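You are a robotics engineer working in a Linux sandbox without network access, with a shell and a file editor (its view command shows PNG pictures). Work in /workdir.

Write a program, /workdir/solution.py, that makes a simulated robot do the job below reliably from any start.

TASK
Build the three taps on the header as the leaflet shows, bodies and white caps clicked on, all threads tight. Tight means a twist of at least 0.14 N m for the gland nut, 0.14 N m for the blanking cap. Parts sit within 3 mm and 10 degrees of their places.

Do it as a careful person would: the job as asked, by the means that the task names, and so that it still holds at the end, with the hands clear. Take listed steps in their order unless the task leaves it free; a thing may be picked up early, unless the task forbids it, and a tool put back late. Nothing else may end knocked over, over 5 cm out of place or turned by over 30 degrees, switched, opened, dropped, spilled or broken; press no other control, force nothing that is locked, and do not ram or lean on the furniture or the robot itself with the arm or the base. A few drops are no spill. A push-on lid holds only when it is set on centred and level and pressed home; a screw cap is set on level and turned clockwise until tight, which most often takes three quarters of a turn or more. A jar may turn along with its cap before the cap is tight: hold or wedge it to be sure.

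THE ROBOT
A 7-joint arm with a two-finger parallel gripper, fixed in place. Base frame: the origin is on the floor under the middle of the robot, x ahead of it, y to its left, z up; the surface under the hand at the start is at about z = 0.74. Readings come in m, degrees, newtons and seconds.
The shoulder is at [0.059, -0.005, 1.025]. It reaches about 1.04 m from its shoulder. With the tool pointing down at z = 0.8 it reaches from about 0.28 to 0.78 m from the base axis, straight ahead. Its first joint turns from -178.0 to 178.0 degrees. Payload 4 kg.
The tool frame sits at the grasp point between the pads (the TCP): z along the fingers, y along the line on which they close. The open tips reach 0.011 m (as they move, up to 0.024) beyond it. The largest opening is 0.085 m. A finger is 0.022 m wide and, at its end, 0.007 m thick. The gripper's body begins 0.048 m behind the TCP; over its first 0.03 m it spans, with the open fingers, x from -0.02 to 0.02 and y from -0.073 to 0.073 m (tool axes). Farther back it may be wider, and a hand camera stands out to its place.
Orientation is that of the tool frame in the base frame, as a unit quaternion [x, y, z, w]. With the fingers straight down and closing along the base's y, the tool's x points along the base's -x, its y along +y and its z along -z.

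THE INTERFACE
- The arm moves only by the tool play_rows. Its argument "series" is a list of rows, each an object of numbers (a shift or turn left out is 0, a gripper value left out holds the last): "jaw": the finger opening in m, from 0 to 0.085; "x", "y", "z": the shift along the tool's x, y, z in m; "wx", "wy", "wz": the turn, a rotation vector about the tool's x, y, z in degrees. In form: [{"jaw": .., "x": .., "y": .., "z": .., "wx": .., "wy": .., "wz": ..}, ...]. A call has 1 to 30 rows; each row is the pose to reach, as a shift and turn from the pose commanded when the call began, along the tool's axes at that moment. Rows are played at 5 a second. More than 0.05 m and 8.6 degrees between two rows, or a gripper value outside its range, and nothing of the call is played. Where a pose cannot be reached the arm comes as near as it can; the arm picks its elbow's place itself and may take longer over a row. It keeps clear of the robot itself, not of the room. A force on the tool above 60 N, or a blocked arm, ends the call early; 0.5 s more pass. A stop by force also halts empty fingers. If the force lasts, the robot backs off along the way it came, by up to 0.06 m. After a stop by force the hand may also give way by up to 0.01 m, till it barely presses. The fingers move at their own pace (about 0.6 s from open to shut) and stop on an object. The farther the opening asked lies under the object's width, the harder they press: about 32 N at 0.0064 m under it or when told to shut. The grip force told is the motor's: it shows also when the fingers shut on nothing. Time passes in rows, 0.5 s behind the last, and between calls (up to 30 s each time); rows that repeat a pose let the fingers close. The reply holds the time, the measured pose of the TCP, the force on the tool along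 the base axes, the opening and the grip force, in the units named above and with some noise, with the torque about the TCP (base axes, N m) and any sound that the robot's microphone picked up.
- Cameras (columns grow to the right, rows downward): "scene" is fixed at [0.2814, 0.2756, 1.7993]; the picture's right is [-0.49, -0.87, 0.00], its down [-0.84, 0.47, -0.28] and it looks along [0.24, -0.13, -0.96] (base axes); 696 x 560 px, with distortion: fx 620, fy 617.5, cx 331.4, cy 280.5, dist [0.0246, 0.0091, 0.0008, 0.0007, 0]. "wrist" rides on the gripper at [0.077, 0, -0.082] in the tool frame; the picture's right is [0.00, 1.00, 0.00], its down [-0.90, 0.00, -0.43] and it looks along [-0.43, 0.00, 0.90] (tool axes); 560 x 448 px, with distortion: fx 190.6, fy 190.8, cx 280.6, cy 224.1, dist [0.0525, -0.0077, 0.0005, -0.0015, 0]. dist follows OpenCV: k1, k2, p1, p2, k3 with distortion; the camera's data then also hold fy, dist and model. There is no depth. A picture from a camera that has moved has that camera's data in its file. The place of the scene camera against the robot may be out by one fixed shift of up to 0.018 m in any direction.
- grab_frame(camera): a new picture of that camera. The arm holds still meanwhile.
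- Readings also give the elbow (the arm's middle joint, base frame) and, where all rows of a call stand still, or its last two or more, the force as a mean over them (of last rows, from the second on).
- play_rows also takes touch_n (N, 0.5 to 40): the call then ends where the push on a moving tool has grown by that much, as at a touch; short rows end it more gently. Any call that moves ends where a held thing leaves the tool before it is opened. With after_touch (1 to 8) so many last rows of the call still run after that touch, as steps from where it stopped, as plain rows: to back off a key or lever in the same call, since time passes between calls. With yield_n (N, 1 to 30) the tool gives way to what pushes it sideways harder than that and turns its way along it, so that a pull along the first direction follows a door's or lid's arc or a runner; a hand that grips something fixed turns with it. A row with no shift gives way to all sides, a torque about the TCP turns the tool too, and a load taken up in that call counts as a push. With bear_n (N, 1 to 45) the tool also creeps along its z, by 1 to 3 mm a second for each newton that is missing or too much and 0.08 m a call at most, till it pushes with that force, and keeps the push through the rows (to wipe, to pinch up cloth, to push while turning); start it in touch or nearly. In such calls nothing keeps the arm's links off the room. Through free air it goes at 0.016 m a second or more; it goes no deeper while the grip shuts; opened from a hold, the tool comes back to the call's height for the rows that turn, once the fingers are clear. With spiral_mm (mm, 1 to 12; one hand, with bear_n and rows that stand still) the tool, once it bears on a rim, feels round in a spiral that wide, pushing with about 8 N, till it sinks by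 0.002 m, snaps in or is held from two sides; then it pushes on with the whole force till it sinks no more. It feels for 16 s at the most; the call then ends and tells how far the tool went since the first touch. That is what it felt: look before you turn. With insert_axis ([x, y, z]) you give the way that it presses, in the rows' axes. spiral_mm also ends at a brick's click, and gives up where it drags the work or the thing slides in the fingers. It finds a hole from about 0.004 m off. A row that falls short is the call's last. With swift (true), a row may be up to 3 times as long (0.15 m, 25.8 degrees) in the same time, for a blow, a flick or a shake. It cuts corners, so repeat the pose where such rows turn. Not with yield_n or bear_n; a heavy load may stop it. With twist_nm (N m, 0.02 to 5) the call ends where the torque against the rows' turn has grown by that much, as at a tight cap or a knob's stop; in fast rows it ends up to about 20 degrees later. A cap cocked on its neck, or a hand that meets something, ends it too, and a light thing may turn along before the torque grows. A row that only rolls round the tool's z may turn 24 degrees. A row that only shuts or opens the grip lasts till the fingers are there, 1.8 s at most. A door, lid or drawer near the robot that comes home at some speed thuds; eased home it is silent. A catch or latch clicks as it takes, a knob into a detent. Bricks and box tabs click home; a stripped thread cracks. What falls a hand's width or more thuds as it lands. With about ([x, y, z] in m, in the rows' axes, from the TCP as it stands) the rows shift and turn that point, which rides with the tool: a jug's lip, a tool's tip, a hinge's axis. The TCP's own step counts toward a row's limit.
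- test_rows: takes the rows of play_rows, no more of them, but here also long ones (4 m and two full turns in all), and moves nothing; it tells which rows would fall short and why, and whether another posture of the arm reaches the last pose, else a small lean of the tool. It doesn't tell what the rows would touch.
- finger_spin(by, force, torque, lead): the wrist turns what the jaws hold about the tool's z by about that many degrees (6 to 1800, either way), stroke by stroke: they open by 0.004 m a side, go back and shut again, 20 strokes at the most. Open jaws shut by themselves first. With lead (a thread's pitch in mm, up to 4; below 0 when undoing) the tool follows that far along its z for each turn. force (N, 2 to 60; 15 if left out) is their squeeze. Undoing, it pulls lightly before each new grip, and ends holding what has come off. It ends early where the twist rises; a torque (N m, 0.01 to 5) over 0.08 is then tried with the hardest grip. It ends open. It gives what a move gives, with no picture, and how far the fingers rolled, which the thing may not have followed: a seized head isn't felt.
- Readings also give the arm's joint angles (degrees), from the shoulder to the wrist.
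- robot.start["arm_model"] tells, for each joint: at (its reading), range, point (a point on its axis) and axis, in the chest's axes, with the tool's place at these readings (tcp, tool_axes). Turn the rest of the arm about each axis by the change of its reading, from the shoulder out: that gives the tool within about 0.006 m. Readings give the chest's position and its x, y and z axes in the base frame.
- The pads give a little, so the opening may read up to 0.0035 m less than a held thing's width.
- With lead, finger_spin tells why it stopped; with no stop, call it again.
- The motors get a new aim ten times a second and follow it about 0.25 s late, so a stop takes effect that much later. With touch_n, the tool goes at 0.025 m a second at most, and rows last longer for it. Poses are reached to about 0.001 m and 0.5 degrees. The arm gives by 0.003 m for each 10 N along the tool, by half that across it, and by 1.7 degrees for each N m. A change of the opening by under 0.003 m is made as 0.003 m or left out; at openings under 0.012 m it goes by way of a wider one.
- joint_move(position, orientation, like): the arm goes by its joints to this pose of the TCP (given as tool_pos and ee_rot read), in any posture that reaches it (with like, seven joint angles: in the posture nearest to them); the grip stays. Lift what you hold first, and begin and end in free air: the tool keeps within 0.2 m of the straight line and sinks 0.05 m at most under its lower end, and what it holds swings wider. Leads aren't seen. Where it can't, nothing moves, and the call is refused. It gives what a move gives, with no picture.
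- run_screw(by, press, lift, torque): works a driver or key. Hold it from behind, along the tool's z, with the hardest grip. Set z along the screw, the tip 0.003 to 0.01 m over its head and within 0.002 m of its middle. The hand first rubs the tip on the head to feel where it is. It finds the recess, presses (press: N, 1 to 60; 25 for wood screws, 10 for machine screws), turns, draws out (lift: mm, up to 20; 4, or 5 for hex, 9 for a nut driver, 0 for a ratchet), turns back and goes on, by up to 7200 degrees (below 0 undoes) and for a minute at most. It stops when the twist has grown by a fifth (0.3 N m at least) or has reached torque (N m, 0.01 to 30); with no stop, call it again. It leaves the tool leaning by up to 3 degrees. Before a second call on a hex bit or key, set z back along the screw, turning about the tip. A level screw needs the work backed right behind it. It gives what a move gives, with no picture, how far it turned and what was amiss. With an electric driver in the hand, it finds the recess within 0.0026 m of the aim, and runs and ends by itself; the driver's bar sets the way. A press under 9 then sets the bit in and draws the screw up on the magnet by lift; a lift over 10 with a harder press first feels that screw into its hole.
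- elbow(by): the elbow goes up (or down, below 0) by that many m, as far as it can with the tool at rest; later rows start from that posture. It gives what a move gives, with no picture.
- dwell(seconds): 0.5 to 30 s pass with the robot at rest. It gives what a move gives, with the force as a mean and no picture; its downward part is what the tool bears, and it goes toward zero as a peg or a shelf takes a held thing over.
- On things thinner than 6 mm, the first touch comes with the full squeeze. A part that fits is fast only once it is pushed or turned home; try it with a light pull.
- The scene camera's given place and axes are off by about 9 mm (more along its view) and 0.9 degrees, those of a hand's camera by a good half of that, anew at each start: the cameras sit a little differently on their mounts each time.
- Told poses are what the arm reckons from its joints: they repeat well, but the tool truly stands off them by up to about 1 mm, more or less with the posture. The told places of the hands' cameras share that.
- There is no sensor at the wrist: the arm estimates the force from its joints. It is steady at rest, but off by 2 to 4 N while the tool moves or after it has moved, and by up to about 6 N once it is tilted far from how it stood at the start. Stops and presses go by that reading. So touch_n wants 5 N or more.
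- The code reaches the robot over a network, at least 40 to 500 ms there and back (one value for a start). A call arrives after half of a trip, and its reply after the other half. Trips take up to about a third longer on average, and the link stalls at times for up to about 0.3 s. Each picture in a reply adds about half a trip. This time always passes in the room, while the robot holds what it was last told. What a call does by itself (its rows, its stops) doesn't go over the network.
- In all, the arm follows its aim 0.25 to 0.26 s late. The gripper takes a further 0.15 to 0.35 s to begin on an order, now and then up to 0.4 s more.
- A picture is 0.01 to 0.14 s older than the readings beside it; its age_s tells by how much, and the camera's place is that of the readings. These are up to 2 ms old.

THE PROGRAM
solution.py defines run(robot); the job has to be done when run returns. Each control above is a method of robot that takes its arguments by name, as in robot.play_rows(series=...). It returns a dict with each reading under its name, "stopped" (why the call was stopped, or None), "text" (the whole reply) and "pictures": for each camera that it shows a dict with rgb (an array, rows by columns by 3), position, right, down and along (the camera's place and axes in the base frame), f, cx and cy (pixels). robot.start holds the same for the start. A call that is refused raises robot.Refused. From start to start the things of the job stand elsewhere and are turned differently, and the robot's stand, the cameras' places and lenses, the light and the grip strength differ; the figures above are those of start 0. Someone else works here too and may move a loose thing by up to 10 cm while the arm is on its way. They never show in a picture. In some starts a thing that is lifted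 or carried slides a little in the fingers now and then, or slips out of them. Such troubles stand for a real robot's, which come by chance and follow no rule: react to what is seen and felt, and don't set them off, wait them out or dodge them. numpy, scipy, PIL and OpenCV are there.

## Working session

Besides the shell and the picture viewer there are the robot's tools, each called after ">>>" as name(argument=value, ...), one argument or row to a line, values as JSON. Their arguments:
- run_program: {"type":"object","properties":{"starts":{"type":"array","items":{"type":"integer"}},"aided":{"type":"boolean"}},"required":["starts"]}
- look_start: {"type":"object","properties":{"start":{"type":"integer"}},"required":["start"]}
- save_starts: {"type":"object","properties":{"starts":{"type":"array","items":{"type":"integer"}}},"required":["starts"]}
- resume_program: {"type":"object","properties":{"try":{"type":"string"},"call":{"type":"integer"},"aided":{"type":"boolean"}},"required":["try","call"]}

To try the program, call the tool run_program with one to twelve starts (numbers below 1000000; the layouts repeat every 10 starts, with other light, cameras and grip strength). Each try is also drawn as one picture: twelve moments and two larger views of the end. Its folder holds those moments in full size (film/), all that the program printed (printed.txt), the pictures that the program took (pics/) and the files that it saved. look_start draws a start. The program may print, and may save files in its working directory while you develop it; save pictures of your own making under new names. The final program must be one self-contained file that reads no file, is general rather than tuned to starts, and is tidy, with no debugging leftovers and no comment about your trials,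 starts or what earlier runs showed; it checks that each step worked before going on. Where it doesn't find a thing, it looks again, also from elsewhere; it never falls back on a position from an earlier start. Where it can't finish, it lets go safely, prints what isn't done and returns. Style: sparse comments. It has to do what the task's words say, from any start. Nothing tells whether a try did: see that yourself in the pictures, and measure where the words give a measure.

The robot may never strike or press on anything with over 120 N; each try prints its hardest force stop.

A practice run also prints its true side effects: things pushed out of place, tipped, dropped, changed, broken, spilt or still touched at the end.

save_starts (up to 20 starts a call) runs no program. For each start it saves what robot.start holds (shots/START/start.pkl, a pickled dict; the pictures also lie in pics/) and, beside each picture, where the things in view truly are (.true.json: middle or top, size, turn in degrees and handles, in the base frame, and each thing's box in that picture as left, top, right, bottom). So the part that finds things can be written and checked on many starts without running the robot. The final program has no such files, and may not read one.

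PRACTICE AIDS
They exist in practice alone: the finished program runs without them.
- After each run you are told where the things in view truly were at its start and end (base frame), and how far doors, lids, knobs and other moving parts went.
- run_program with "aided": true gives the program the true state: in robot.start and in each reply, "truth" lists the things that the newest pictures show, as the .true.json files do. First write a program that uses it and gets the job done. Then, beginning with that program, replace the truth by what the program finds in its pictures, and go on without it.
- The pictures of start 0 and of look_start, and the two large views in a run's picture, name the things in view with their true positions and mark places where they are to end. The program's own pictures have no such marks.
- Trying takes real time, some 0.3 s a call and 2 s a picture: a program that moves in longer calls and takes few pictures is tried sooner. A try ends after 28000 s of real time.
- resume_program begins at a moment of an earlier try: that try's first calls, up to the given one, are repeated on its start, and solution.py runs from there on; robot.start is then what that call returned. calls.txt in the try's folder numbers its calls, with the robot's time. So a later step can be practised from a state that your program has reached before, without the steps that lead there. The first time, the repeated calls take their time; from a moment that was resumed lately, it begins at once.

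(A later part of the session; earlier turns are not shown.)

>>> run_program(
  starts=[89,96,97,98,99,200,201,202,203,204,205,206],
  aided=true,
)

```text
start 89: the program ran to its end; ended at 923 s after 482 calls; force stops 0; side effects: none; picture: runs/038_start89/film.png
truly, at the start (base frame, m): tap header middle [0.575, -0.03, 0.775], turned -90.0 degrees; outlet seal middle [0.521, 0.34, 0.748], turned -92.0 degrees; tap spindle middle [0.52, -0.23, 0.772], turned -90.0 degrees; red wing handle middle [0.79, -0.272, 0.751], turned 140.0 degrees; outlet seal middle [0.519, 0.26, 0.748], turned -92.0 degrees; tap spindle middle [0.52, -0.31, 0.772], turned -90.0 degrees; blue wing handle middle [0.711, -0.32, 0.751], turned 176.0 degrees; outlet seal middle [0.516, 0.18, 0.748], turned -92.0 degrees; tap spindle middle [0.52, -0.39, 0.772], turned -90.0 degrees; orange wing handle middle [0.574, -0.311, 0.751], turned 37.0 degrees; tap body middle [0.654, 0.378, 0.769], turned 6.0 degrees; gland nut middle [0.698, -0.129, 0.748], turned 6.0 degrees; handle cap middle [0.751, -0.124, 0.747], turned -176.0 degrees; tap body middle [0.751, 0.217, 0.769], turned 130.0 degrees; gland nut middle [0.786, -0.363, 0.752], turned -166.0 degrees; handle cap middle [0.785, -0.12, 0.747], turned -176.0 degrees
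truly, at the end (base frame, m): tap header middle [0.575, -0.03, 0.775], turned -90.0 degrees; outlet seal middle [0.591, 0.078, 0.79], turned -168.0 degrees; tap spindle middle [0.52, -0.23, 0.772], turned -90.0 degrees; red wing handle middle [0.79, -0.272, 0.751], turned 140.0 degrees; outlet seal middle [0.59, 0.078, 0.798], turned 163.0 degrees; tap spindle middle [0.52, -0.31, 0.772], turned -90.0 degrees; blue wing handle middle [0.711, -0.32, 0.751], turned 176.0 degrees; outlet seal middle [0.517, 0.18, 0.748], turned -92.0 degrees; tap spindle middle [0.52, -0.39, 0.772], turned -90.0 degrees; orange wing handle middle [0.574, -0.311, 0.751], turned 37.0 degrees; tap body middle [0.654, 0.378, 0.769], turned 6.0 degrees; gland nut middle [0.698, -0.129, 0.748], turned 6.0 degrees; handle cap middle [0.751, -0.124, 0.747], turned -176.0 degrees; tap body middle [0.751, 0.217, 0.769], turned 130.0 degrees; gland nut middle [0.786, -0.363, 0.752], turned -166.0 degrees; handle cap middle [0.785, -0.12, 0.747], turned -176.0 degrees

start 96: the program ran to its end; ended at 1415 s after 692 calls; force stops 0; side effects: none; picture: runs/038_start96/film.png
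truly, at the start (base frame, m): tap header middle [0.659, 0.003, 0.775], turned -5.0 degrees; outlet seal middle [0.495, 0.335, 0.748], turned -87.0 degrees; tap spindle middle [0.52, -0.23, 0.772], turned -90.0 degrees; red wing handle middle [0.751, -0.115, 0.747], turned 115.0 degrees; outlet seal middle [0.5, 0.256, 0.748], turned -87.0 degrees; tap spindle middle [0.52, -0.31, 0.772], turned -90.0 degrees; blue wing handle middle [0.734, -0.339, 0.751], turned 121.0 degrees; outlet seal middle [0.505, 0.176, 0.748], turned -87.0 degrees; tap spindle middle [0.52, -0.39, 0.772], turned -90.0 degrees; orange wing handle middle [0.64, -0.23, 0.751], turned -90.0 degrees; tap body middle [0.632, 0.365, 0.769], turned 75.0 degrees; gland nut middle [0.58, -0.23, 0.752], turned -90.0 degrees; handle cap middle [0.7, -0.143, 0.747], turned -148.0 degrees; tap body middle [0.605, 0.225, 0.77], turned 164.0 degrees; gland nut middle [0.636, -0.391, 0.752], turned -122.0 degrees; handle cap middle [0.586, -0.32, 0.751], turned 131.0 degrees
truly, at the end (base frame, m): tap header middle [0.659, 0.003, 0.775], turned -5.0 degrees; outlet seal middle [0.628, 0.021, 0.79], turned -141.0 degrees; red wing handle middle [0.552, 0.028, 0.856], turned 175.0 degrees; blue wing handle middle [0.628, 0.021, 0.856], turned 175.0 degrees; outlet seal middle [0.704, 0.015, 0.79], turned 179.0 degrees; orange wing handle middle [0.704, 0.015, 0.856], turned -5.0 degrees; tap body middle [0.626, 0.0, 0.819], turned -5.0 degrees; gland nut middle [0.704, 0.015, 0.841], turned -19.0 degrees; handle cap middle [0.704, 0.015, 0.871], turned -138.0 degrees; tap body middle [0.702, -0.006, 0.819], turned -5.0 degrees; gland nut middle [0.628, 0.021, 0.841], turned -82.0 degrees; handle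 cap middle [0.628, 0.021, 0.871], turned 171.0 degrees; tap body middle [0.551, 0.006, 0.819], turned -4.0 degrees; gland nut middle [0.552, 0.027, 0.841], turned 18.0 degrees; handle cap middle [0.552, 0.028, 0.871], turned 165.0 degrees; blanking cap middle [0.771, 0.009, 0.805], turned -171.0 degrees

start 97: the program ran to its end; ended at 1432 s after 656 calls; force stops 0; side effects: none; picture: runs/038_start97/film.png
truly, at the start (base frame, m): tap header middle [0.628, 0.024, 0.775], turned -3.0 degrees; outlet seal middle [0.517, 0.375, 0.748], turned -88.0 degrees; tap spindle middle [0.52, -0.18, 0.772], turned -90.0 degrees; red wing handle middle [0.684, -0.33, 0.751], turned -90.0 degrees; outlet seal middle [0.52, 0.295, 0.748], turned -88.0 degrees; tap spindle middle [0.52, -0.26, 0.772], turned -90.0 degrees; blue wing handle middle [0.739, -0.262, 0.751], turned 110.0 degrees; outlet seal middle [0.523, 0.215, 0.748], turned -88.0 degrees; tap spindle middle [0.52, -0.34, 0.772], turned -90.0 degrees; orange wing handle middle [0.715, -0.194, 0.751], turned 14.0 degrees; tap body middle [0.607, 0.443, 0.769], turned -100.0 degrees; gland nut middle [0.635, -0.341, 0.752], turned 71.0 degrees; handle cap middle [0.794, -0.336, 0.751], turned -26.0 degrees; tap body middle [0.72, 0.37, 0.769], turned 94.0 degrees; gland nut middle [0.58, -0.26, 0.752], turned -90.0 degrees; handle cap middle [0.606, -0.207, 0.751], turned -2.0 degrees
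truly, at the end (base frame, m): tap header middle [0.628, 0.024, 0.775], turned -3.0 degrees; red wing handle middle [0.522, 0.045, 0.856], turned -3.0 degrees; blue wing handle middle [0.597, 0.041, 0.856], turned 177.0 degrees; outlet seal middle [0.673, 0.037, 0.79], turned 179.0 degrees; orange wing handle middle [0.673, 0.037, 0.856], turned -3.0 degrees; tap body middle [0.596, 0.02, 0.819], turned -4.0 degrees; gland nut middle [0.597, 0.041, 0.841], turned 113.0 degrees; handle cap middle [0.521, 0.045, 0.871], turned -46.0 degrees; tap body middle [0.52, 0.024, 0.819], turned -3.0 degrees; gland nut middle [0.521, 0.045, 0.841], turned -63.0 degrees; handle cap middle [0.673, 0.037, 0.872], turned 25.0 degrees; tap body middle [0.672, 0.016, 0.819], turned -3.0 degrees; gland nut middle [0.673, 0.037, 0.841], turned 161.0 degrees; handle cap middle [0.597, 0.041, 0.871], turned 72.0 degrees; blanking cap middle [0.741, 0.033, 0.805], turned -100.0 degrees

start 98: the program ran to its end; ended at 1619 s after 688 calls; force stops 0; side effects: none; picture: runs/038_start98/film.png
truly, at the start (base frame, m): tap header middle [0.575, 0.12, 0.775], turned -90.0 degrees; outlet seal middle [0.515, 0.488, 0.748], turned -87.0 degrees; tap spindle middle [0.52, -0.08, 0.772], turned -90.0 degrees; red wing handle middle [0.725, -0.134, 0.751], turned -82.0 degrees; outlet seal middle [0.518, 0.408, 0.748], turned -87.0 degrees; tap spindle middle [0.52, -0.16, 0.772], turned -90.0 degrees; blue wing handle middle [0.685, 0.051, 0.747], turned -74.0 degrees; outlet seal middle [0.522, 0.329, 0.748], turned -87.0 degrees; tap spindle middle [0.52, -0.24, 0.772], turned -90.0 degrees; orange wing handle middle [0.788, -0.102, 0.751], turned 73.0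 degrees; tap body middle [0.601, 0.51, 0.77], turned 58.0 degrees; gland nut middle [0.605, -0.137, 0.752], turned 63.0 degrees; handle cap middle [0.728, 0.041, 0.747], turned -48.0 degrees; tap body middle [0.745, 0.498, 0.769], turned 62.0 degrees; gland nut middle [0.683, -0.211, 0.752], turned -179.0 degrees; handle cap middle [0.791, 0.047, 0.747], turned 25.0 degrees
truly, at the end (base frame, m): tap header middle [0.575, 0.12, 0.775], turned -90.0 degrees; outlet seal middle [0.589, 0.151, 0.79], turned -142.0 degrees; red wing handle middle [0.59, 0.228, 0.856], turned -91.0 degrees; outlet seal middle [0.589, 0.228, 0.79], turned -176.0 degrees; blue wing handle middle [0.59, 0.152, 0.856], turned -90.0 degrees; outlet seal middle [0.589, 0.076, 0.79], turned -102.0 degrees; orange wing handle middle [0.589, 0.076, 0.856], turned 89.0 degrees; tap body middle [0.569, 0.152, 0.819], turned -90.0 degrees; gland nut middle [0.59, 0.076, 0.841], turned 93.0 degrees; handle cap middle [0.589, 0.152, 0.871], turned -49.0 degrees; tap body middle [0.569, 0.228, 0.819], turned -90.0 degrees; gland nut middle [0.59, 0.152, 0.841], turned -149.0 degrees; handle cap middle [0.589, 0.076, 0.871], turned -66.0 degrees; tap body middle [0.569, 0.075, 0.819], turned -88.0 degrees; gland nut middle [0.59, 0.228, 0.841], turned -34.0 degrees; handle cap middle [0.589, 0.227, 0.871], turned 135.0 degrees

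start 99: the program ran to its end; ended at 1748 s after 790 calls; force stops 0; side effects: none; picture: runs/038_start99/film.png
truly, at the start (base frame, m): tap header middle [0.575, -0.03, 0.775], turned -90.0 degrees; outlet seal middle [0.521, 0.34, 0.748], turned -92.0 degrees; tap spindle middle [0.52, -0.23, 0.772], turned -90.0 degrees; red wing handle middle [0.79, -0.272, 0.751], turned 140.0 degrees; outlet seal middle [0.519, 0.26, 0.748], turned -92.0 degrees; tap spindle middle [0.52, -0.31, 0.772], turned -90.0 degrees; blue wing handle middle [0.711, -0.32, 0.751], turned 176.0 degrees; outlet seal middle [0.516, 0.18, 0.748], turned -92.0 degrees; tap spindle middle [0.52, -0.39, 0.772], turned -90.0 degrees; orange wing handle middle [0.574, -0.311, 0.751], turned 37.0 degrees; tap body middle [0.654, 0.378, 0.769], turned 6.0 degrees; gland nut middle [0.698, -0.129, 0.748], turned 6.0 degrees; handle cap middle [0.751, -0.124, 0.747], turned -176.0 degrees; tap body middle [0.751, 0.217, 0.769], turned 130.0 degrees; gland nut middle [0.786, -0.363, 0.752], turned -166.0 degrees; handle cap middle [0.785, -0.12, 0.747], turned -176.0 degrees
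truly, at the end (base frame, m): tap header middle [0.575, -0.03, 0.775], turned -90.0 degrees; outlet seal middle [0.59, -0.074, 0.79], turned -148.0 degrees; red wing handle middle [0.59, 0.078, 0.856], turned 90.0 degrees; outlet seal middle [0.59, 0.078, 0.79], turned -156.0 degrees; blue wing handle middle [0.59, 0.002, 0.856], turned 90.0 degrees; orange wing handle middle [0.59, -0.074, 0.856], turned 90.0 degrees; tap body middle [0.569, 0.078, 0.819], turned -90.0 degrees; gland nut middle [0.59, -0.074, 0.841], turned 0.0 degrees; handle cap middle [0.59, 0.078, 0.871], turned 124.0 degrees; tap body middle [0.569, 0.001, 0.819], turned -86.0 degrees; gland nut middle [0.59, 0.002, 0.841], turned 100.0 degrees; handle cap middle [0.59, -0.074, 0.871], turned 139.0 degrees; tap body middle [0.569, -0.074, 0.819], turned -90.0 degrees; gland nut middle [0.59, 0.078, 0.841], turned 19.0 degrees; handle cap middle [0.59, 0.002, 0.871], turned -161.0 degrees; blanking cap middle [0.59, -0.142, 0.805], turned 136.0 degrees

start 200: the program ran to its end; ended at 2414 s after 1117 calls; force stops 0; side effects: none; picture: runs/038_start200/film.png
truly, at the start (base frame, m): tap header middle [0.529, 0.141, 0.775], turned -11.0 degrees; outlet seal middle [0.525, 0.482, 0.748], turned -90.0 degrees; tap spindle middle [0.52, -0.08, 0.772], turned -90.0 degrees; red wing handle middle [0.787, -0.116, 0.751], turned 153.0 degrees; outlet seal middle [0.525, 0.402, 0.748], turned -90.0 degrees; tap spindle middle [0.52, -0.16, 0.772], turned -90.0 degrees; blue wing handle middle [0.646, -0.201, 0.751], turned 22.0 degrees; outlet seal middle [0.525, 0.322, 0.748], turned -90.0 degrees; tap spindle middle [0.52, -0.24, 0.772], turned -90.0 degrees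; orange wing handle middle [0.706, -0.082, 0.751], turned 165.0 degrees; tap body middle [0.746, 0.341, 0.769], turned 66.0 degrees; gland nut middle [0.796, 0.009, 0.748], turned -120.0 degrees; handle cap middle [0.65, -0.135, 0.751], turned -168.0 degrees; tap body middle [0.592, 0.551, 0.769], turned 89.0 degrees; gland nut middle [0.794, -0.186, 0.752], turned 148.0 degrees; handle cap middle [0.718, -0.036, 0.747], turned 170.0 degrees
truly, at the end (base frame, m): tap header middle [0.529, 0.141, 0.775], turned -11.0 degrees; outlet seal middle [0.425, 0.177, 0.79], turned -62.0 degrees; tap spindle middle [0.426, 0.177, 0.843], turned -101.0 degrees; red wing handle middle [0.787, -0.116, 0.751], turned 153.0 degrees; outlet seal middle [0.5, 0.162, 0.791], turned -29.0 degrees; tap spindle middle [0.501, 0.163, 0.844], turned 39.0 degrees; blue wing handle middle [0.646, -0.201, 0.751], turned 22.0 degrees; outlet seal middle [0.575, 0.148, 0.79], turned -157.0 degrees; tap spindle middle [0.575, 0.148, 0.843], turned -12.0 degrees; orange wing handle middle [0.706, -0.082, 0.751], turned 165.0 degrees; tap body middle [0.422, 0.157, 0.819], turned -12.0 degrees; gland nut middle [0.501, 0.162, 0.842], turned -47.0 degrees; handle cap middle [0.65, -0.135, 0.751], turned -168.0 degrees; tap body middle [0.515, 0.147, 0.82], turned 43.0 degrees; gland nut middle [0.426, 0.177, 0.841], turned 136.0 degrees; handle cap middle [0.718, -0.036, 0.747], turned 170.0 degrees

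start 201: the program ran to its end; ended at 1390 s after 670 calls; force stops 0; side effects: none; picture: runs/038_start201/film.png
truly, at the start (base frame, m): tap header middle [0.575, 0.17, 0.775], turned -90.0 degrees; outlet seal middle [0.525, 0.532, 0.748], turned -90.0 degrees; tap spindle middle [0.52, -0.03, 0.772], turned -90.0 degrees; red wing handle middle [0.701, 0.056, 0.747], turned 64.0 degrees; outlet seal middle [0.525, 0.452, 0.748], turned -90.0 degrees; tap spindle middle [0.52, -0.11, 0.772], turned -90.0 degrees; blue wing handle middle [0.757, -0.122, 0.751], turned 173.0 degrees; outlet seal middle [0.525, 0.372, 0.748], turned -90.0 degrees; tap spindle middle [0.52, -0.19, 0.772], turned -90.0 degrees; orange wing handle middle [0.639, -0.106, 0.751], turned 142.0 degrees; tap body middle [0.557, 0.603, 0.769], turned -129.0 degrees; gland nut middle [0.617, -0.2, 0.752], turned 177.0 degrees; handle cap middle [0.769, 0.015, 0.747], turned 23.0 degrees; tap body middle [0.722, 0.564, 0.769], turned -7.0 degrees; gland nut middle [0.694, -0.181, 0.752], turned -142.0 degrees; handle cap middle [0.77, -0.074, 0.751], turned 62.0 degrees
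truly, at the end (base frame, m): tap header middle [0.575, 0.17, 0.775], turned -90.0 degrees; outlet seal middle [0.59, 0.203, 0.79], turned -129.0 degrees; red wing handle middle [0.59, 0.278, 0.856], turned 89.0 degrees; outlet seal middle [0.59, 0.278, 0.79], turned -129.0 degrees; blue wing handle middle [0.59, 0.202, 0.856], turned 90.0 degrees; outlet seal middle [0.59, 0.126, 0.79], turned -109.0 degrees; orange wing handle middle [0.59, 0.126, 0.856], turned 90.0 degrees; tap body middle [0.569, 0.204, 0.819], turned -94.0 degrees; gland nut middle [0.59, 0.278, 0.841], turned -131.0 degrees; handle cap middle [0.59, 0.202, 0.871], turned 39.0 degrees; tap body middle [0.569, 0.279, 0.819], turned -91.0 degrees; gland nut middle [0.59, 0.202, 0.841], turned -112.0 degrees; handle cap middle [0.59, 0.278, 0.871], turned 46.0 degrees; tap body middle [0.569, 0.127, 0.819], turned -92.0 degrees; gland nut middle [0.59, 0.126, 0.841], turned -6.0 degrees; handle cap middle [0.589, 0.126, 0.871], turned -5.0 degrees

start 202: the program ran to its end; ended at 1393 s after 627 calls; force stops 0; side effects: none; picture: runs/038_start202/film.png
truly, at the start (base frame, m): tap header middle [0.575, -0.03, 0.775], turned -90.0 degrees; outlet seal middle [0.517, 0.331, 0.748], turned -89.0 degrees; tap spindle middle [0.52, -0.23, 0.772], turned -90.0 degrees; red wing handle middle [0.776, -0.135, 0.747], turned -153.0 degrees; outlet seal middle [0.519, 0.251, 0.748], turned -89.0 degrees; tap spindle middle [0.52, -0.31, 0.772], turned -90.0 degrees; blue wing handle middle [0.721, -0.271, 0.751], turned 19.0 degrees; outlet seal middle [0.521, 0.171, 0.748], turned -89.0 degrees; tap spindle middle [0.52, -0.39, 0.772], turned -90.0 degrees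; orange wing handle middle [0.791, -0.223, 0.751], turned 12.0 degrees; tap body middle [0.684, 0.37, 0.769], turned 42.0 degrees; gland nut middle [0.699, -0.383, 0.752], turned 76.0 degrees; handle cap middle [0.785, -0.291, 0.751], turned -139.0 degrees; tap body middle [0.604, 0.261, 0.769], turned 21.0 degrees; gland nut middle [0.65, -0.317, 0.752], turned -173.0 degrees; handle cap middle [0.695, -0.141, 0.747], turned 158.0 degrees
truly, at the end (base frame, m): tap header middle [0.575, -0.03, 0.775], turned -90.0 degrees; outlet seal middle [0.59, -0.074, 0.79], turned -157.0 degrees; red wing handle middle [0.59, 0.078, 0.856], turned 89.0 degrees; outlet seal middle [0.591, 0.078, 0.79], turned -127.0 degrees; blue wing handle middle [0.59, 0.002, 0.856], turned -90.0 degrees; orange wing handle middle [0.59, -0.074, 0.856], turned -90.0 degrees; tap body middle [0.569, 0.077, 0.819], turned -88.0 degrees; gland nut middle [0.59, 0.002, 0.841], turned 46.0 degrees; handle cap middle [0.59, 0.078, 0.871], turned 161.0 degrees; tap body middle [0.569, 0.002, 0.819], turned -90.0 degrees; gland nut middle [0.59, 0.078, 0.841], turned -158.0 degrees; handle cap middle [0.59, 0.002, 0.871], turned 172.0 degrees; tap body middle [0.569, -0.074, 0.819], turned -90.0 degrees; gland nut middle [0.59, -0.074, 0.841], turned 114.0 degrees; handle cap middle [0.59, -0.074, 0.871], turned -172.0 degrees; blanking cap middle [0.59, -0.142, 0.805], turned 42.0 degrees

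start 203: the program ran to its end; ended at 1527 s after 733 calls; force stops 0; side effects: none; picture: runs/038_start203/film.png
truly, at the start (base frame, m): tap header middle [0.636, -0.09, 0.775], turned -20.0 degrees; outlet seal middle [0.524, 0.238, 0.748], turned -91.0 degrees; tap spindle middle [0.52, -0.33, 0.772], turned -90.0 degrees; red wing handle middle [0.69, -0.237, 0.747], turned 98.0 degrees; outlet seal middle [0.522, 0.158, 0.748], turned -91.0 degrees; tap spindle middle [0.52, -0.41, 0.772], turned -90.0 degrees; blue wing handle middle [0.74, -0.442, 0.751], turned 27.0 degrees; outlet seal middle [0.52, 0.078, 0.748], turned -91.0 degrees; tap spindle middle [0.52, -0.49, 0.772], turned -90.0 degrees; orange wing handle middle [0.636, -0.48, 0.751], turned 123.0 degrees; tap body middle [0.713, 0.268, 0.769], turned -148.0 degrees; gland nut middle [0.747, -0.317, 0.752], turned -95.0 degrees; handle cap middle [0.75, -0.253, 0.747], turned -102.0 degrees; tap body middle [0.625, 0.16, 0.769], turned -11.0 degrees; gland nut middle [0.58, -0.41, 0.752], turned -90.0 degrees; handle cap middle [0.58, -0.348, 0.751], turned -110.0 degrees
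truly, at the end (base frame, m): tap header middle [0.636, -0.09, 0.775], turned -20.0 degrees; red wing handle middle [0.539, -0.039, 0.856], turned 159.0 degrees; outlet seal middle [0.682, -0.091, 0.79], turned -116.0 degrees; blue wing handle middle [0.61, -0.065, 0.856], turned -20.0 degrees; outlet seal middle [0.611, -0.065, 0.79], turned -176.0 degrees; orange wing handle middle [0.682, -0.091, 0.856], turned 160.0 degrees; tap body middle [0.532, -0.059, 0.819], turned -20.0 degrees; gland nut middle [0.682, -0.091, 0.841], turned -24.0 degrees; handle cap middle [0.611, -0.065, 0.871], turned -90.0 degrees; tap body middle [0.603, -0.085, 0.819], turned -20.0 degrees; gland nut middle [0.611, -0.065, 0.841], turned -75.0 degrees; handle cap middle [0.682, -0.091, 0.871], turned -88.0 degrees; tap body middle [0.675, -0.11, 0.819], turned -21.0 degrees; gland nut middle [0.539, -0.039, 0.841], turned 85.0 degrees; handle cap middle [0.539, -0.039, 0.871], turned 139.0 degrees; blanking cap middle [0.746, -0.114, 0.805], turned 165.0 degrees

start 204: the program ran to its end; ended at 1541 s after 780 calls; force stops 0; side effects: none; picture: runs/038_start204/film.png
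truly, at the start (base frame, m): tap header middle [0.575, -0.03, 0.775], turned -90.0 degrees; outlet seal middle [0.525, 0.332, 0.748], turned -90.0 degrees; tap spindle middle [0.52, -0.23, 0.772], turned -90.0 degrees; red wing handle middle [0.679, -0.398, 0.751], turned -106.0 degrees; outlet seal middle [0.525, 0.252, 0.748], turned -90.0 degrees; tap spindle middle [0.52, -0.31, 0.772], turned -90.0 degrees; blue wing handle middle [0.58, -0.324, 0.751], turned -86.0 degrees; outlet seal middle [0.525, 0.172, 0.748], turned -90.0 degrees; tap spindle middle [0.52, -0.39, 0.772], turned -90.0 degrees; orange wing handle middle [0.609, -0.401, 0.751], turned 115.0 degrees; tap body middle [0.703, 0.342, 0.769], turned -59.0 degrees; gland nut middle [0.734, -0.148, 0.748], turned 83.0 degrees; handle cap middle [0.659, -0.244, 0.751], turned -78.0 degrees; tap body middle [0.601, 0.245, 0.769], turned -75.0 degrees; gland nut middle [0.727, -0.086, 0.748], turned 134.0 degrees; handle cap middle [0.754, -0.403, 0.751], turned -78.0 degrees
truly, at the end (base frame, m): tap header middle [0.575, -0.03, 0.775], turned -90.0 degrees; outlet seal middle [0.59, -0.073, 0.79], turned -151.0 degrees; red wing handle middle [0.59, 0.078, 0.856], turned -91.0 degrees; outlet seal middle [0.589, 0.078, 0.79], turned -165.0 degrees; blue wing handle middle [0.59, 0.002, 0.856], turned -90.0 degrees; outlet seal middle [0.59, 0.002, 0.79], turned -114.0 degrees; orange wing handle middle [0.59, -0.074, 0.856], turned 90.0 degrees; tap body middle [0.569, -0.074, 0.819], turned -91.0 degrees; gland nut middle [0.59, 0.002, 0.841], turned 74.0 degrees; handle cap middle [0.59, -0.074, 0.871], turned -72.0 degrees; tap body middle [0.569, 0.078, 0.819], turned -90.0 degrees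; gland nut middle [0.59, -0.074, 0.841], turned 134.0 degrees; handle cap middle [0.59, 0.078, 0.871], turned -120.0 degrees; tap body middle [0.569, 0.002, 0.819], turned -90.0 degrees; gland nut middle [0.59, 0.078, 0.841], turned 173.0 degrees; handle cap middle [0.59, 0.002, 0.871], turned -10.0 degrees

start 205: the program ran to its end; ended at 1351 s after 634 calls; force stops 0; side effects: none; picture: runs/038_start205/film.png
truly, at the start (base frame, m): tap header middle [0.573, -0.132, 0.775], turned -90.0 degrees; outlet seal middle [0.521, 0.251, 0.748], turned -91.0 degrees; tap spindle middle [0.52, -0.33, 0.772], turned -90.0 degrees; red wing handle middle [0.764, -0.484, 0.751], turned 162.0 degrees; outlet seal middle [0.52, 0.171, 0.748], turned -91.0 degrees; tap spindle middle [0.52, -0.41, 0.772], turned -90.0 degrees; blue wing handle middle [0.703, -0.251, 0.747], turned 153.0 degrees; outlet seal middle [0.519, 0.091, 0.748], turned -91.0 degrees; tap spindle middle [0.52, -0.49, 0.772], turned -90.0 degrees; orange wing handle middle [0.638, -0.404, 0.751], turned 82.0 degrees; tap body middle [0.722, 0.13, 0.769], turned 16.0 degrees; gland nut middle [0.767, -0.39, 0.752], turned -173.0 degrees; handle cap middle [0.704, -0.184, 0.747], turned -103.0 degrees; tap body middle [0.596, 0.158, 0.769], turned -127.0 degrees; gland nut middle [0.67, -0.334, 0.752], turned -1.0 degrees; handle cap middle [0.74, -0.435, 0.751], turned -123.0 degrees
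truly, at the end (base frame, m): tap header middle [0.573, -0.132, 0.775], turned -90.0 degrees; red wing handle middle [0.588, -0.024, 0.856], turned 89.0 degrees; outlet seal middle [0.588, -0.176, 0.79], turned -148.0 degrees; blue wing handle middle [0.588, -0.1, 0.856], turned 90.0 degrees; outlet seal middle [0.588, -0.1, 0.79], turned -113.0 degrees; orange wing handle middle [0.587, -0.176, 0.856], turned 90.0 degrees; tap body middle [0.567, -0.024, 0.819], turned -90.0 degrees; gland nut middle [0.588, -0.176, 0.841], turned 127.0 degrees; handle cap middle [0.588, -0.176, 0.871], turned -101.0 degrees; tap body middle [0.567, -0.1, 0.819], turned -90.0 degrees; gland nut middle [0.588, -0.024, 0.841], turned -1.0 degrees; handle cap middle [0.588, -0.024, 0.871], turned 175.0 degrees; tap body middle [0.567, -0.176, 0.819], turned -90.0 degrees; gland nut middle [0.588, -0.1, 0.841], turned -75.0 degrees; handle cap middle [0.588, -0.1, 0.871], turned 119.0 degrees; blanking cap middle [0.588, -0.244, 0.805], turned 49.0 degrees

start 206: the program ran to its end; ended at 1231 s after 616 calls; force stops 0; side effects: none; picture: runs/038_start206/film.png
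truly, at the start (base frame, m): tap header middle [0.659, 0.003, 0.775], turned -5.0 degrees; outlet seal middle [0.495, 0.335, 0.748], turned -87.0 degrees; tap spindle middle [0.52, -0.23, 0.772], turned -90.0 degrees; red wing handle middle [0.751, -0.115, 0.747], turned 115.0 degrees; outlet seal middle [0.5, 0.256, 0.748], turned -87.0 degrees; tap spindle middle [0.52, -0.31, 0.772], turned -90.0 degrees; blue wing handle middle [0.734, -0.339, 0.751], turned 121.0 degrees; outlet seal middle [0.505, 0.176, 0.748], turned -87.0 degrees; tap spindle middle [0.52, -0.39, 0.772], turned -90.0 degrees; orange wing handle middle [0.64, -0.23, 0.751], turned -90.0 degrees; tap body middle [0.632, 0.365, 0.769], turned 75.0 degrees; gland nut middle [0.58, -0.23, 0.752], turned -90.0 degrees; handle cap middle [0.7, -0.143, 0.747], turned -148.0 degrees; tap body middle [0.605, 0.225, 0.77], turned 164.0 degrees; gland nut middle [0.636, -0.391, 0.752], turned -122.0 degrees; handle cap middle [0.586, -0.32, 0.751], turned 131.0 degrees
truly, at the end (base frame, m): tap header middle [0.659, 0.003, 0.775], turned -5.0 degrees; outlet seal middle [0.628, 0.021, 0.79], turned -125.0 degrees; red wing handle middle [0.552, 0.027, 0.856], turned 175.0 degrees; blue wing handle middle [0.628, 0.021, 0.856], turned 175.0 degrees; outlet seal middle [0.704, 0.014, 0.79], turned 178.0 degrees; orange wing handle middle [0.704, 0.014, 0.856], turned -4.0 degrees; tap body middle [0.626, 0.0, 0.819], turned -5.0 degrees; gland nut middle [0.704, 0.014, 0.841], turned -19.0 degrees; handle cap middle [0.703, 0.015, 0.872], turned -138.0 degrees; tap body middle [0.703, -0.007, 0.819], turned -3.0 degrees; gland nut middle [0.628, 0.021, 0.841], turned -82.0 degrees; handle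 cap middle [0.628, 0.021, 0.871], turned 171.0 degrees; tap body middle [0.55, 0.006, 0.819], turned -5.0 degrees; gland nut middle [0.552, 0.027, 0.841], turned 18.0 degrees; handle cap middle [0.552, 0.027, 0.871], turned 166.0 degrees; blanking cap middle [0.772, 0.009, 0.805], turned -171.0 degrees
```

```bash
cd /workdir/dev; ./sm 038 110 | grep -v '^LAST\|calibrated\|^  trouble\|STOP stopped.*held\|^  step' | uniq -c
```

```text
      1 #### /workdir/runs/038_start200
      1 seal on the COLD outlet: the seal is no longer there
      1     # 409 ['heard: pop']
     10 gland nut on the COLD outlet: it does not get tight
      1 Stopped: the gland nut on the COLD outlet could not be fitted
      1 Not done: gland nut on the COLD outlet; gland nut on the RINSE outlet; red handle on the HOT outlet; blue hand
      1 #### /workdir/runs/038_start201
      1 The three taps are built and the spare outlet is capped.
      1 #### /workdir/runs/038_start202
      1 The three taps are built and the spare outlet is capped.
      1 #### /workdir/runs/038_start203
      1 gland nut on the HOT outlet: the gland nut is no longer there
      1 white cap on the RINSE outlet: it has slid in the fingers
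      1   set down t=1191 #569 p=[400.8 -90.3 764.5] psi=-20 F=[-1.1 -0.1  1.6] Mz=-0.07 op=16.8 gf=18.0  room=80.00
      1 The three taps are built and the spare outlet is capped.
      1 #### /workdir/runs/038_start204
      1 body on the HOT outlet: stopped in row 7: the held thing left the tool; the commanded pose is now the measured
      1 body on the RINSE outlet: it does not go on
      1   set down t=433 #254 p=[417.3  28.1 802.5] psi=-10 F=[0.4 0.1 1.3] Mz=0.03 op=25.6 gf=23.7  room=80.00
      1 body on the RINSE outlet: the body is no longer there
      1 The three taps are built and the spare outlet is capped.
      1 #### /workdir/runs/038_start205
      1 The three taps are built and the spare outlet is capped.
      1 #### /workdir/runs/038_start206
      1 Stopped: stopped in row 4: the held thing left the tool; the commanded pose is now the measured one
      1 Not done: orange handle on the RINSE outlet
      1 #### /workdir/runs/038_start89
      1 seal on the HOT outlet: the seal is no longer there
      1 seal on the HOT outlet: it is not on the outlet
      1   set down t=197 #96 p=[420.4  65.7 767.6] psi=0 F=[0.8 1.1 1.5] Mz=0.0 op=9.2 gf=39.1  room=80.00
      1 seal on the HOT outlet: it is not on the outlet
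      1   set down t=313 #153 p=[419.6  65.1 767.7] psi=0 F=[0.1 0.8 0.6] Mz=0.11 op=10.4 gf=38.9  room=80.00
      1 seal on the HOT outlet: something is in the way of the fingers
      6 seal on the HOT outlet: it does not go home
      1 Stopped: the seal on the HOT outlet could not be fitted
      1 Not done: seal on the HOT outlet; seal on the COLD outlet; seal on the RINSE outlet; body on the HOT outlet; b
      1 #### /workdir/runs/038_start96
      1 The three taps are built and the spare outlet is capped.
      1 #### /workdir/runs/038_start97
      1 body on the RINSE outlet: the body is no longer there
      1 The three taps are built and the spare outlet is capped.
      1 #### /workdir/runs/038_start98
      1 seal on the HOT outlet: the seal is no longer there
      1 The three taps are built and the spare outlet is capped.
      1 #### /workdir/runs/038_start99
      1 gland nut on the HOT outlet: it has slid in the fingers
      1   set down t=518 #259 p=[419.   18.4 767.2] psi=70 F=[-0.3 -0.8  1.7] Mz=0.02 op=36.0 gf=22.0  room=80.00
      1 gland nut on the COLD outlet: the gland nut is no longer there
      1 The three taps are built and the spare outlet is capped.
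```

```bash
cd /workdir/dev; ./st 038 89 'seal on the HOT' 36 170 | grep -v '^  stock\|^  header\|^  sight\|^  plan'; ./st 038 200 'body on the COLD' 14 170 | grep -v '^  stock\|^  header\|^  sight\|^  plan'; ./st 038 200 'nut on the COLD' 50 170 | grep -v '^  stock\|^  header\|^  sight\|^  plan'
```

```text
  step =========== seal on the HOT outlet t=56 #34
  pick #40 0.00 [519.4 260.1 743.7   0.    0.   -0. ] 
seal on the HOT outlet: the seal is no longer there
  trouble t=84 #40 p=[509.8 252.  784.3] psi=-50 F=[0.4 0.1 0.2] Mz=-0.05 op=18.0 gf=0.1 False
  suspects #61 1 0.77 [571.5 277.8 747.7] t0
  examined #71  0.83 [571.3 277.7 747.7] t0 TRUE[571. 277. 748.] y-91.0 t0
  pick #77 0.65 [571.3 277.5 743.7   0.   -0.   -1.1] TRUE[571. 277. 748.] y-91.0 t0
  gripped t=164 #80 p=[584.2 277.5 771.7] psi=89 F=[ 0.7  1.3 -0.2] Mz=-0.04 op=10.8 gf=29.3 
  hold score=0.48
  stands #83 psi -90 dH [ 0. -0.] 0.60 mid [591.5  78.4 829.5] TRUE[591.  78. 830.] y90.0 t1
  touch t=177 #85 p=[577.7  78.6 834.3] psi=-90 F=[1.7 1.  1.3] Mz=0.03 op=10.4 gf=28.9  short=0.60 off [-0.4  0.4]
  inspect #89 0.03 gap 17.1 turn 134.9 tilt 25 TRUE[620.  78. 822.] y90.0 t1
seal on the HOT outlet: it is not on the outlet
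  trouble t=186 #91 p=[591.3  78.5 862.8] psi=-90 F=[ 0.5  1.2 -0.1] Mz=0.06 op=10.4 gf=38.5 False
  set down t=197 #96 p=[420.4  65.7 767.6] psi=0 F=[0.8 1.1 1.5] Mz=0.0 op=9.2 gf=39.1  room=80.00
  inspect #106 0.00 gap -1.0 turn -0.0 tilt 0 
  suspects #118 1 0.69 [420.4  78.4 743.7] t0
  examined #128  0.78 [420.1  78.7 743.4] t0 TRUE[420.  78. 744.] y161.0 t0
  pick #134 0.72 [420.3  78.7 739.7  -0.   -0.    3.3] TRUE[420.  78. 744.] y161.0 t0
  gripped t=284 #137 p=[409.   71.4 768.1] psi=-57 F=[ 0.8  0.9 -1.3] Mz=0.01 op=10.4 gf=30.5 
  stands #140 psi -90 dH [-0.   0.3] 0.62 mid [590.4  78.9 830.2] TRUE[590.  79. 831.] y128.0 t1
  touch t=293 #142 p=[577.7  78.4 834.3] psi=-90 F=[-0.1  0.9  1.3] Mz=-0.03 op=10.4 gf=30.0  short=0.20 off [-0.2 -0. ]
  inspect #146 0.04 gap 17.2 turn 134.9 tilt 24 TRUE[620.  78. 823.] y128.0 t1
seal on the HOT outlet: it is not on the outlet
  trouble t=302 #148 p=[590.9  78.2 863.4] psi=-90 F=[1.6 0.5 0.2] Mz=0.09 op=10.4 gf=39.4 False
  set down t=313 #153 p=[419.6  65.1 767.7] psi=0 F=[0.1 0.8 0.6] Mz=0.11 op=10.4 gf=38.9  room=80.00
  step =========== body on the COLD outlet t=292 #151
  pick #157 0.57 [570.8 551.2 743.9  -0.   -0.   -0.9] TRUE[592. 551. 769.] y89.0 t0
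  gripped t=307 #160 p=[569.3 549.3 807.9] psi=49 F=[-0.4 -2.   0.8] Mz=0.11 op=26.6 gf=28.7 
  hold score=0.63
  stands #163 psi -51 dH [-0.1  0.3] 0.62 mid [501.1 162.  851.1] TRUE[497. 141. 851.] y-11.0 t0
  touch t=319 #165 p=[499.4 164.4 859.2] psi=-51 F=[-2.  -2.3  1.6] Mz=0.03 op=26.6 gf=27.7  short=-0.20 off [0.4 0.3]
  inspect #169 0.65 gap 1.3 turn -0.2 tilt 0 TRUE[497. 142. 820.] y-11.0 t0
    # 171 ['heard: snap']
  click t=331 #171 p=[500.8 161.9 868.3] psi=-11 F=[-1.  -1.4  1.9] Mz=-0.07 op=0.0 gf=22.5 True short=0.39
  inspect #174 0.64 gap 0.3 turn -0.3 tilt 0 TRUE[496. 142. 819.] y-11.0 t0
  step =========== body on the RINSE outlet t=334 #174
  step =========== gland nut on the COLD outlet t=665 #343
  pick #349 0.65 [796.2   8.3 739.9  -0.   -0.    0. ] TRUE[796.   9. 748.] y-120.0 t0
  gripped t=679 #352 p=[794.5   9.8 767.6] psi=-30 F=[-0.4  0.   1.2] Mz=-0.04 op=35.2 gf=22.6 
  hold score=0.37
  stands #355 psi -12 dH [0.4 0.1] 0.45 mid [500.7 162.9 895.1] TRUE[501. 163. 895.] y-102.0 t0
  touch t=692 #357 p=[498.1 162.6 866.8] psi=-12 F=[-2.   0.4  2.2] Mz=0.16 op=35.2 gf=22.6  short=0.20 off [ 0.  -0.2]
  inspect #361 0.59 gap 6.0 turn 0.0 tilt 0 TRUE[500. 162. 847.] y-102.0 t0
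  stroke t=714 #365 p=[500.7 162.6 864.4] psi=-100 F=[ 0.4 -2.   0.8] Mz=-0.04 op=36.3 gf=25.2  stiff=False
  stroke t=732 #367 p=[500.7 161.9 863. ] psi=-77 F=[-2.  -2.   0.6] Mz=-0.08 op=35.5 gf=26.1  stiff=True
  twists twists=[0.13, 0.0, 0.12, 0.06, 0.03, 0.03, 0.06, 0.19, 0.2, 0.13, 0.1]
  slack t=754 #380 p=[500.4 162.8 862.9] psi=96 F=[-0.7 -1.1  0. ] Mz=0.09 op=45.5 gf=0.1 
  stroke t=758 #382 p=[500.3 163.  863.3] psi=113 F=[-1.3 -2.  -0.2] Mz=0.17 op=36.3 gf=26.4  stiff=True
  twists twists=[0.2, 0.03, 0.13, 0.3, 0.03, 0.07, 0.08, -0.01, 0.19, 0.17, 0.25]
  slack t=777 #395 p=[500.5 162.3 862.7] psi=96 F=[-1.5 -0.6  0.1] Mz=0.23 op=44.8 gf=0.0 
  stroke t=787 #397 p=[500.6 162.1 861.6] psi=-99 F=[ 0.5 -2.   1.7] Mz=0.14 op=35.9 gf=25.3  stiff=False
  stroke t=800 #399 p=[500.6 161.7 859.7] psi=-99 F=[-1.1 -3.   0.7] Mz=0.13 op=35.9 gf=23.5  stiff=False
  stroke t=808 #401 p=[500.7 162.3 860.3] psi=132 F=[-0.6 -0.6  0. ] Mz=-0.02 op=36.6 gf=25.4  stiff=True
  twists twists=[0.16, 0.3, 0.5]
  slack t=816 #406 p=[500.1 162.9 859.8] psi=128 F=[-0.5 -0.8  0.9] Mz=0.27 op=45.5 gf=0.1 
  stroke t=819 #408 p=[499.9 163.1 860.2] psi=131 F=[-1.6 -1.8 -1.2] Mz=0.08 op=35.2 gf=23.3  stiff=True
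    # 409 ['heard: pop']
  twists twists=[-0.02, 0.04, -0.07, 0.1, 0.15, 0.06, -0.01, 0.16, 0.01, -0.02, 0.04]
  slack t=837 #421 p=[499.9 162.  859.4] psi=96 F=[-1.5 -1.3  1.1] Mz=0.14 op=45.5 gf=0.1 
  stroke t=849 #423 p=[500.3 162.4 859.5] psi=-99 F=[ 0.1 -1.8 -0.9] Mz=0.01 op=36.6 gf=27.8  stiff=True
  twists twists=[0.16, 0.05, -0.07, 0.07, 0.23, 0.08, 0.03, 0.14, -0.1, -0.1, 0.11]
  slack t=872 #436 p=[500.4 162.4 859.5] psi=97 F=[-0.  -3.4  0.4] Mz=0.09 op=45.1 gf=0.1 
  stroke t=881 #438 p=[500.6 162.2 859.1] psi=-100 F=[-2.4 -2.4  0.2] Mz=0.21 op=36.6 gf=25.5  stiff=True
  twists twists=[0.05, 0.01, 0.11, -0.03, 0.27, 0.02, 0.13, 0.02, -0.18, 0.02, 0.2]
  slack t=904 #451 p=[500.  161.7 859.5] psi=97 F=[ 1.3 -3.3  0.2] Mz=0.19 op=45.5 gf=0.1 
  stroke t=913 #453 p=[500.1 162.2 859.1] psi=-100 F=[-1.2 -2.2  0.9] Mz=0.24 op=36.3 gf=25.6  stiff=True
  twists twists=[0.18, 0.06, -0.08, 0.06, 0.07, 0.11, -0.15, 0.17, 0.13, -0.04, 0.23]
  slack t=935 #466 p=[500.1 162.6 859.4] psi=96 F=[-2.6 -0.9  0.8] Mz=0.23 op=45.1 gf=0.0 
  stroke t=945 #468 p=[500.3 162.4 859.6] psi=-99 F=[-1.2 -0.5 -1.4] Mz=0.21 op=35.2 gf=27.7  stiff=True
gland nut on the COLD outlet: it does not get tight
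  trouble t=951 #469 p=[500.1 162.2 859.4] psi=140 F=[-2.3 -2.7  0.2] Mz=0.12 op=36.6 gf=26.6 False
  inspect #479 0.49 gap 0.5 turn 0.0 tilt 0 TRUE[500. 162. 841.] y-155.0 t0
  stroke t=989 #483 p=[500.4 162.4 860.2] psi=-100 F=[-1.5 -3.3  3.4] Mz=0.09 op=36.6 gf=26.6  stiff=False
  stroke t=997 #485 p=[501.1 162.5 859.6] psi=122 F=[-1.8 -3.  -0.2] Mz=0.17 op=36.6 gf=26.6  stiff=True
  twists twists=[0.07, 0.12, -0.07, 0.08, 0.09, -0.02, 0.11, 0.11, -0.05, 0.11, 0.07]
  slack t=1015 #498 p=[500.5 162.2 859.7] psi=96 F=[-1.8 -1.7  0.4] Mz=0.07 op=45.1 gf=0.0 
  stroke t=1027 #500 p=[500.5 162.2 859. ] psi=-100 F=[-1.4 -2.6 -0.7] Mz=-0.12 op=35.5 gf=27.5  stiff=True
  twists twists=[0.11, 0.08, 0.06, 0.01, 0.17, 0.06, 0.06, 0.03, 0.23, 0.1, -0.1]
  slack t=1048 #513 p=[500.5 162.7 859.6] psi=96 F=[-0.7 -2.1 -0.2] Mz=-0.1 op=45.5 gf=0.2 
  twists twists=[0.15, -0.03, 0.11, 0.01, 0.21, 0.0, 0.05, 0.18, 0.09, 0.09, 0.1]
  slack t=1066 #526 p=[500.2 162.3 859.8] psi=96 F=[-0.1 -3.   0.5] Mz=0.09 op=44.8 gf=0.0 
  stroke t=1080 #528 p=[500.8 162.4 858.9] psi=-100 F=[-0.2 -2.1  1.4] Mz=0.08 op=35.9 gf=25.4  stiff=True
  twists twists=[0.02, -0.08, 0.16, -0.02, 0.02, 0.12, 0.15, 0.02, 0.3, 0.07, 0.09]
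```

```bash
cd /workdir/dev; ./st 038 89 'seal on the HOT' 75 170 | tail -39 | grep -v '^  stock\|^  header\|^  sight\|^  plan'; grep -v '^$' ../runs/038_start206/printed.txt | tail -9 | cut -c1-170; ./st 038 204 'body on the RINSE' 22 170 | grep -v '^  stock\|^  header\|^  sight\|^  plan'
```

```text
  inspect #163 0.01 gap 23.3 turn -0.0 tilt 0 TRUE[620.  79. 823.] y128.0 t1
  suspects #199 1 
  pick #205 0.41 [516.9 179.7 743.7  -0.   -0.   -0. ] TRUE[513. 179. 761.] y-52.0 t1 TRUE[516. 180. 748.] y-92.0 t0
seal on the HOT outlet: something is in the way of the fingers
  trouble t=437 #208 p=[530.4 180.1 779.5] psi=90 F=[0.4 1.8 0.7] Mz=0.13 op=18.4 gf=0.1 False
  inspect #218 0.01 gap 17.2 turn 134.9 tilt 25 TRUE[621.  78. 822.] y128.0 t1
  suspects #254 2 0.77 [517.1 180.4 747.7] t0
  examined #264  0.81 [517.2 179.9 747.3] t0 TRUE[517. 180. 748.] y-92.0 t0
  pick #270 0.26 [521.8 340.1 743.7  -0.    0.    0. ] TRUE[521. 340. 748.] y-92.0 t0 TRUE[521. 344. 761.] y-116.0 t2
  gripped t=575 #273 p=[524.3 327.5 771.9] psi=10 F=[0.6 0.7 0.8] Mz=0.01 op=10.4 gf=30.0 
  hold score=0.27
  stands #276 psi -95 dH [-0.1 -0.2] 0.61 mid [591.1  78.1 828.9] TRUE[590.  78. 829.] y163.0 t1 TRUE[590.  78. 837.] y137.0 t1
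  touch t=586 #278 p=[577.9  79.3 834.2] psi=-95 F=[1.1 1.1 1.3] Mz=-0.08 op=10.4 gf=29.3  short=0.31 off [-0.1  0.1]
  inspect #282 0.47 gap 12.7 turn -45.1 tilt 25 TRUE[590.  78. 790.] y-167.0 t0 TRUE[589.  78. 798.] y164.0 t0
  click t=595 #284 p=[590.6  78.8 825.4] psi=-90 F=[-0.1  1.6  0.1] Mz=-0.08 op=29.6 gf=0.0 False short=8.06
  inspect #287 0.45 gap 13.5 turn -44.8 tilt 20 TRUE[590.  78. 790.] y-167.0 t0 TRUE[589.  78. 798.] y164.0 t0
  click t=602 #289 p=[590.2  77.9 825.5] psi=-90 F=[0.2 2.  1.9] Mz=0.08 op=29.6 gf=0.0 False short=8.16
  inspect #292 0.50 gap 7.9 turn 0.0 tilt 0 TRUE[590.  78. 790.] y-167.0 t0 TRUE[589.  78. 798.] y164.0 t0
  click t=610 #294 p=[590.1  78.7 825.2] psi=-90 F=[0.5 1.5 0.9] Mz=0.04 op=29.6 gf=0.2 False short=7.86
  inspect #297 0.46 gap 7.3 turn -0.0 tilt 0 TRUE[590.  78. 790.] y-167.0 t0 TRUE[589.  78. 798.] y164.0 t0
  click t=618 #299 p=[591.1  78.1 825.4] psi=-90 F=[ 0.4  1.  -0.2] Mz=0.13 op=29.6 gf=0.0 False short=8.06
  inspect #302 0.48 gap 12.5 turn -45.0 tilt 25 TRUE[590.  78. 790.] y-167.0 t0 TRUE[589.  78. 798.] y164.0 t0
  click t=637 #309 p=[591.   78.1 825.3] psi=-90 F=[-0.5  1.5 -0.2] Mz=0.14 op=29.1 gf=0.3 False short=7.96
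seal on the HOT outlet: it does not go home
  trouble t=639 #310 p=[590.7  79.2 853.6] psi=-90 F=[ 1.6  1.3 -0.1] Mz=-0.12 op=29.1 gf=0.1 False
  inspect #320 0.43 gap 13.2 turn -0.1 tilt 26 TRUE[590.  78. 790.] y-167.0 t0 TRUE[590.  78. 798.] y164.0 t0
  click t=662 #322 p=[591.1  78.5 825.3] psi=-90 F=[ 0.2 -0.5  0.5] Mz=0.04 op=29.1 gf=0.6 False short=7.96
  inspect #325 0.46 gap 7.6 turn -0.0 tilt 0 TRUE[590.  78. 790.] y-167.0 t0 TRUE[590.  78. 798.] y164.0 t0
  slack t=1206 #602 p=[771.4   7.9 827.5] psi=20 F=[-0.1 -0.6 -0.3] Mz=-0.05 op=44.4 gf=0.1 
  inspect #605 0.58 gap 0.3 turn 0.0 tilt 0 
  inspect #607 0.32 gap 0.7 turn -0.1 tilt 0 TRUE[552.  27. 856.] y175.0 t0
  inspect #609 0.38 gap -0.0 turn 0.0 tilt 0 TRUE[628.  21. 856.] y175.0 t0
  inspect #611 0.37 gap 2.8 turn -0.9 tilt 0 TRUE[704.  14. 856.] y-5.0 t0
  click t=1222 #613 p=[704.2  13.8 895.9] psi=-5 F=[-0.2  0.3 -0.1] Mz=-0.05 op=16.8 gf=7.7 False short=9.30
    # 614 STOP stopped in row 4: the held thing left the tool; the commanded pose is now the measured one
Stopped: stopped in row 4: the held thing left the tool; the commanded pose is now the measured one
Not done: orange handle on the RINSE outlet
  step =========== body on the RINSE outlet t=338 #189
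  pick #195 0.33 [ 720.7  355.2  743.8   -0.     0.  -147. ] TRUE[710. 347. 767.] y-63.0 t17
  gripped t=352 #198 p=[718.4 354.  809. ] psi=23 F=[0.2 0.4 1.4] Mz=-0.05 op=25.9 gf=32.1 
  hold score=0.32
  stands #201 psi -10 dH [-0.1 -0.2] 0.46 mid [589.2 -74.  850.7] TRUE[576. -73. 850.] y-95.0 t13
  touch t=364 #204 p=[587.9 -73.6 873.6] psi=-10 F=[0.  1.2 0.2] Mz=-0.06 op=25.9 gf=24.2  short=13.10 off [0.9 0.2]
  touch t=369 #208 p=[587.  -75.2 873.3] psi=-10 F=[ 0.8  1.5 -1.4] Mz=-0.04 op=25.9 gf=24.4  short=12.80 off [ 0.1 -0.8]
  touch t=374 #212 p=[588.4 -74.  873.4] psi=-10 F=[0.1 1.8 0.3] Mz=0.01 op=25.9 gf=23.8  short=12.90 off [ 0.7 -0.1]
  touch t=380 #216 p=[586.4 -74.4 873.2] psi=-10 F=[0.4 1.1 0.3] Mz=-0.07 op=25.6 gf=24.8  short=12.70 off [-0.5  0.1]
  touch t=385 #220 p=[586.3 -73.9 872.7] psi=-10 F=[0.2 0.  0.5] Mz=0.19 op=25.6 gf=24.8  short=12.20 off [-0.  -0.2]
  touch t=390 #224 p=[586.9 -73.8 873. ] psi=-10 F=[1.2 0.2 1.1] Mz=-0.1 op=25.6 gf=23.8  short=12.50 off [-0.2 -0.7]
  touch t=395 #228 p=[589.  -73.8 872.8] psi=-10 F=[ 0.3  0.2 -0.1] Mz=0.05 op=25.6 gf=24.4  short=12.30 off [0.5 0.3]
  touch t=400 #232 p=[587.7 -75.4 872.9] psi=-10 F=[ 0.9 -0.8 -0.3] Mz=0.03 op=25.6 gf=24.3  short=12.40 off [ 0.2 -0.2]
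  touch t=406 #236 p=[586.4 -75.5 872.5] psi=-10 F=[0.2 0.2 0.4] Mz=0.07 op=25.6 gf=24.2  short=12.00 off [ 0.4 -0.5]
  touch t=411 #240 p=[585.9 -73.6 872.8] psi=-10 F=[-0.6 -0.6  0.6] Mz=0.09 op=25.6 gf=24.3  short=12.30 off [ 0.4 -0. ]
  touch t=416 #244 p=[586.8 -72.5 872.4] psi=-10 F=[ 0.3 -0.5  1. ] Mz=0.06 op=25.6 gf=24.3  short=11.90 off [ 0.3 -0.1]
  touch t=421 #248 p=[588.5 -72.6 872.5] psi=-10 F=[-0.1 -0.4  0.1] Mz=-0.01 op=25.6 gf=24.3  short=12.00 off [0.6 0.1]
body on the RINSE outlet: it does not go on
  trouble t=422 #249 p=[588.2 -72.5 878.8] psi=-10 F=[ 0.1 -0.2 -0.8] Mz=-0.08 op=25.6 gf=24.3 False
  set down t=433 #254 p=[417.3  28.1 802.5] psi=-10 F=[0.4 0.1 1.3] Mz=0.03 op=25.6 gf=23.7  room=80.00
```

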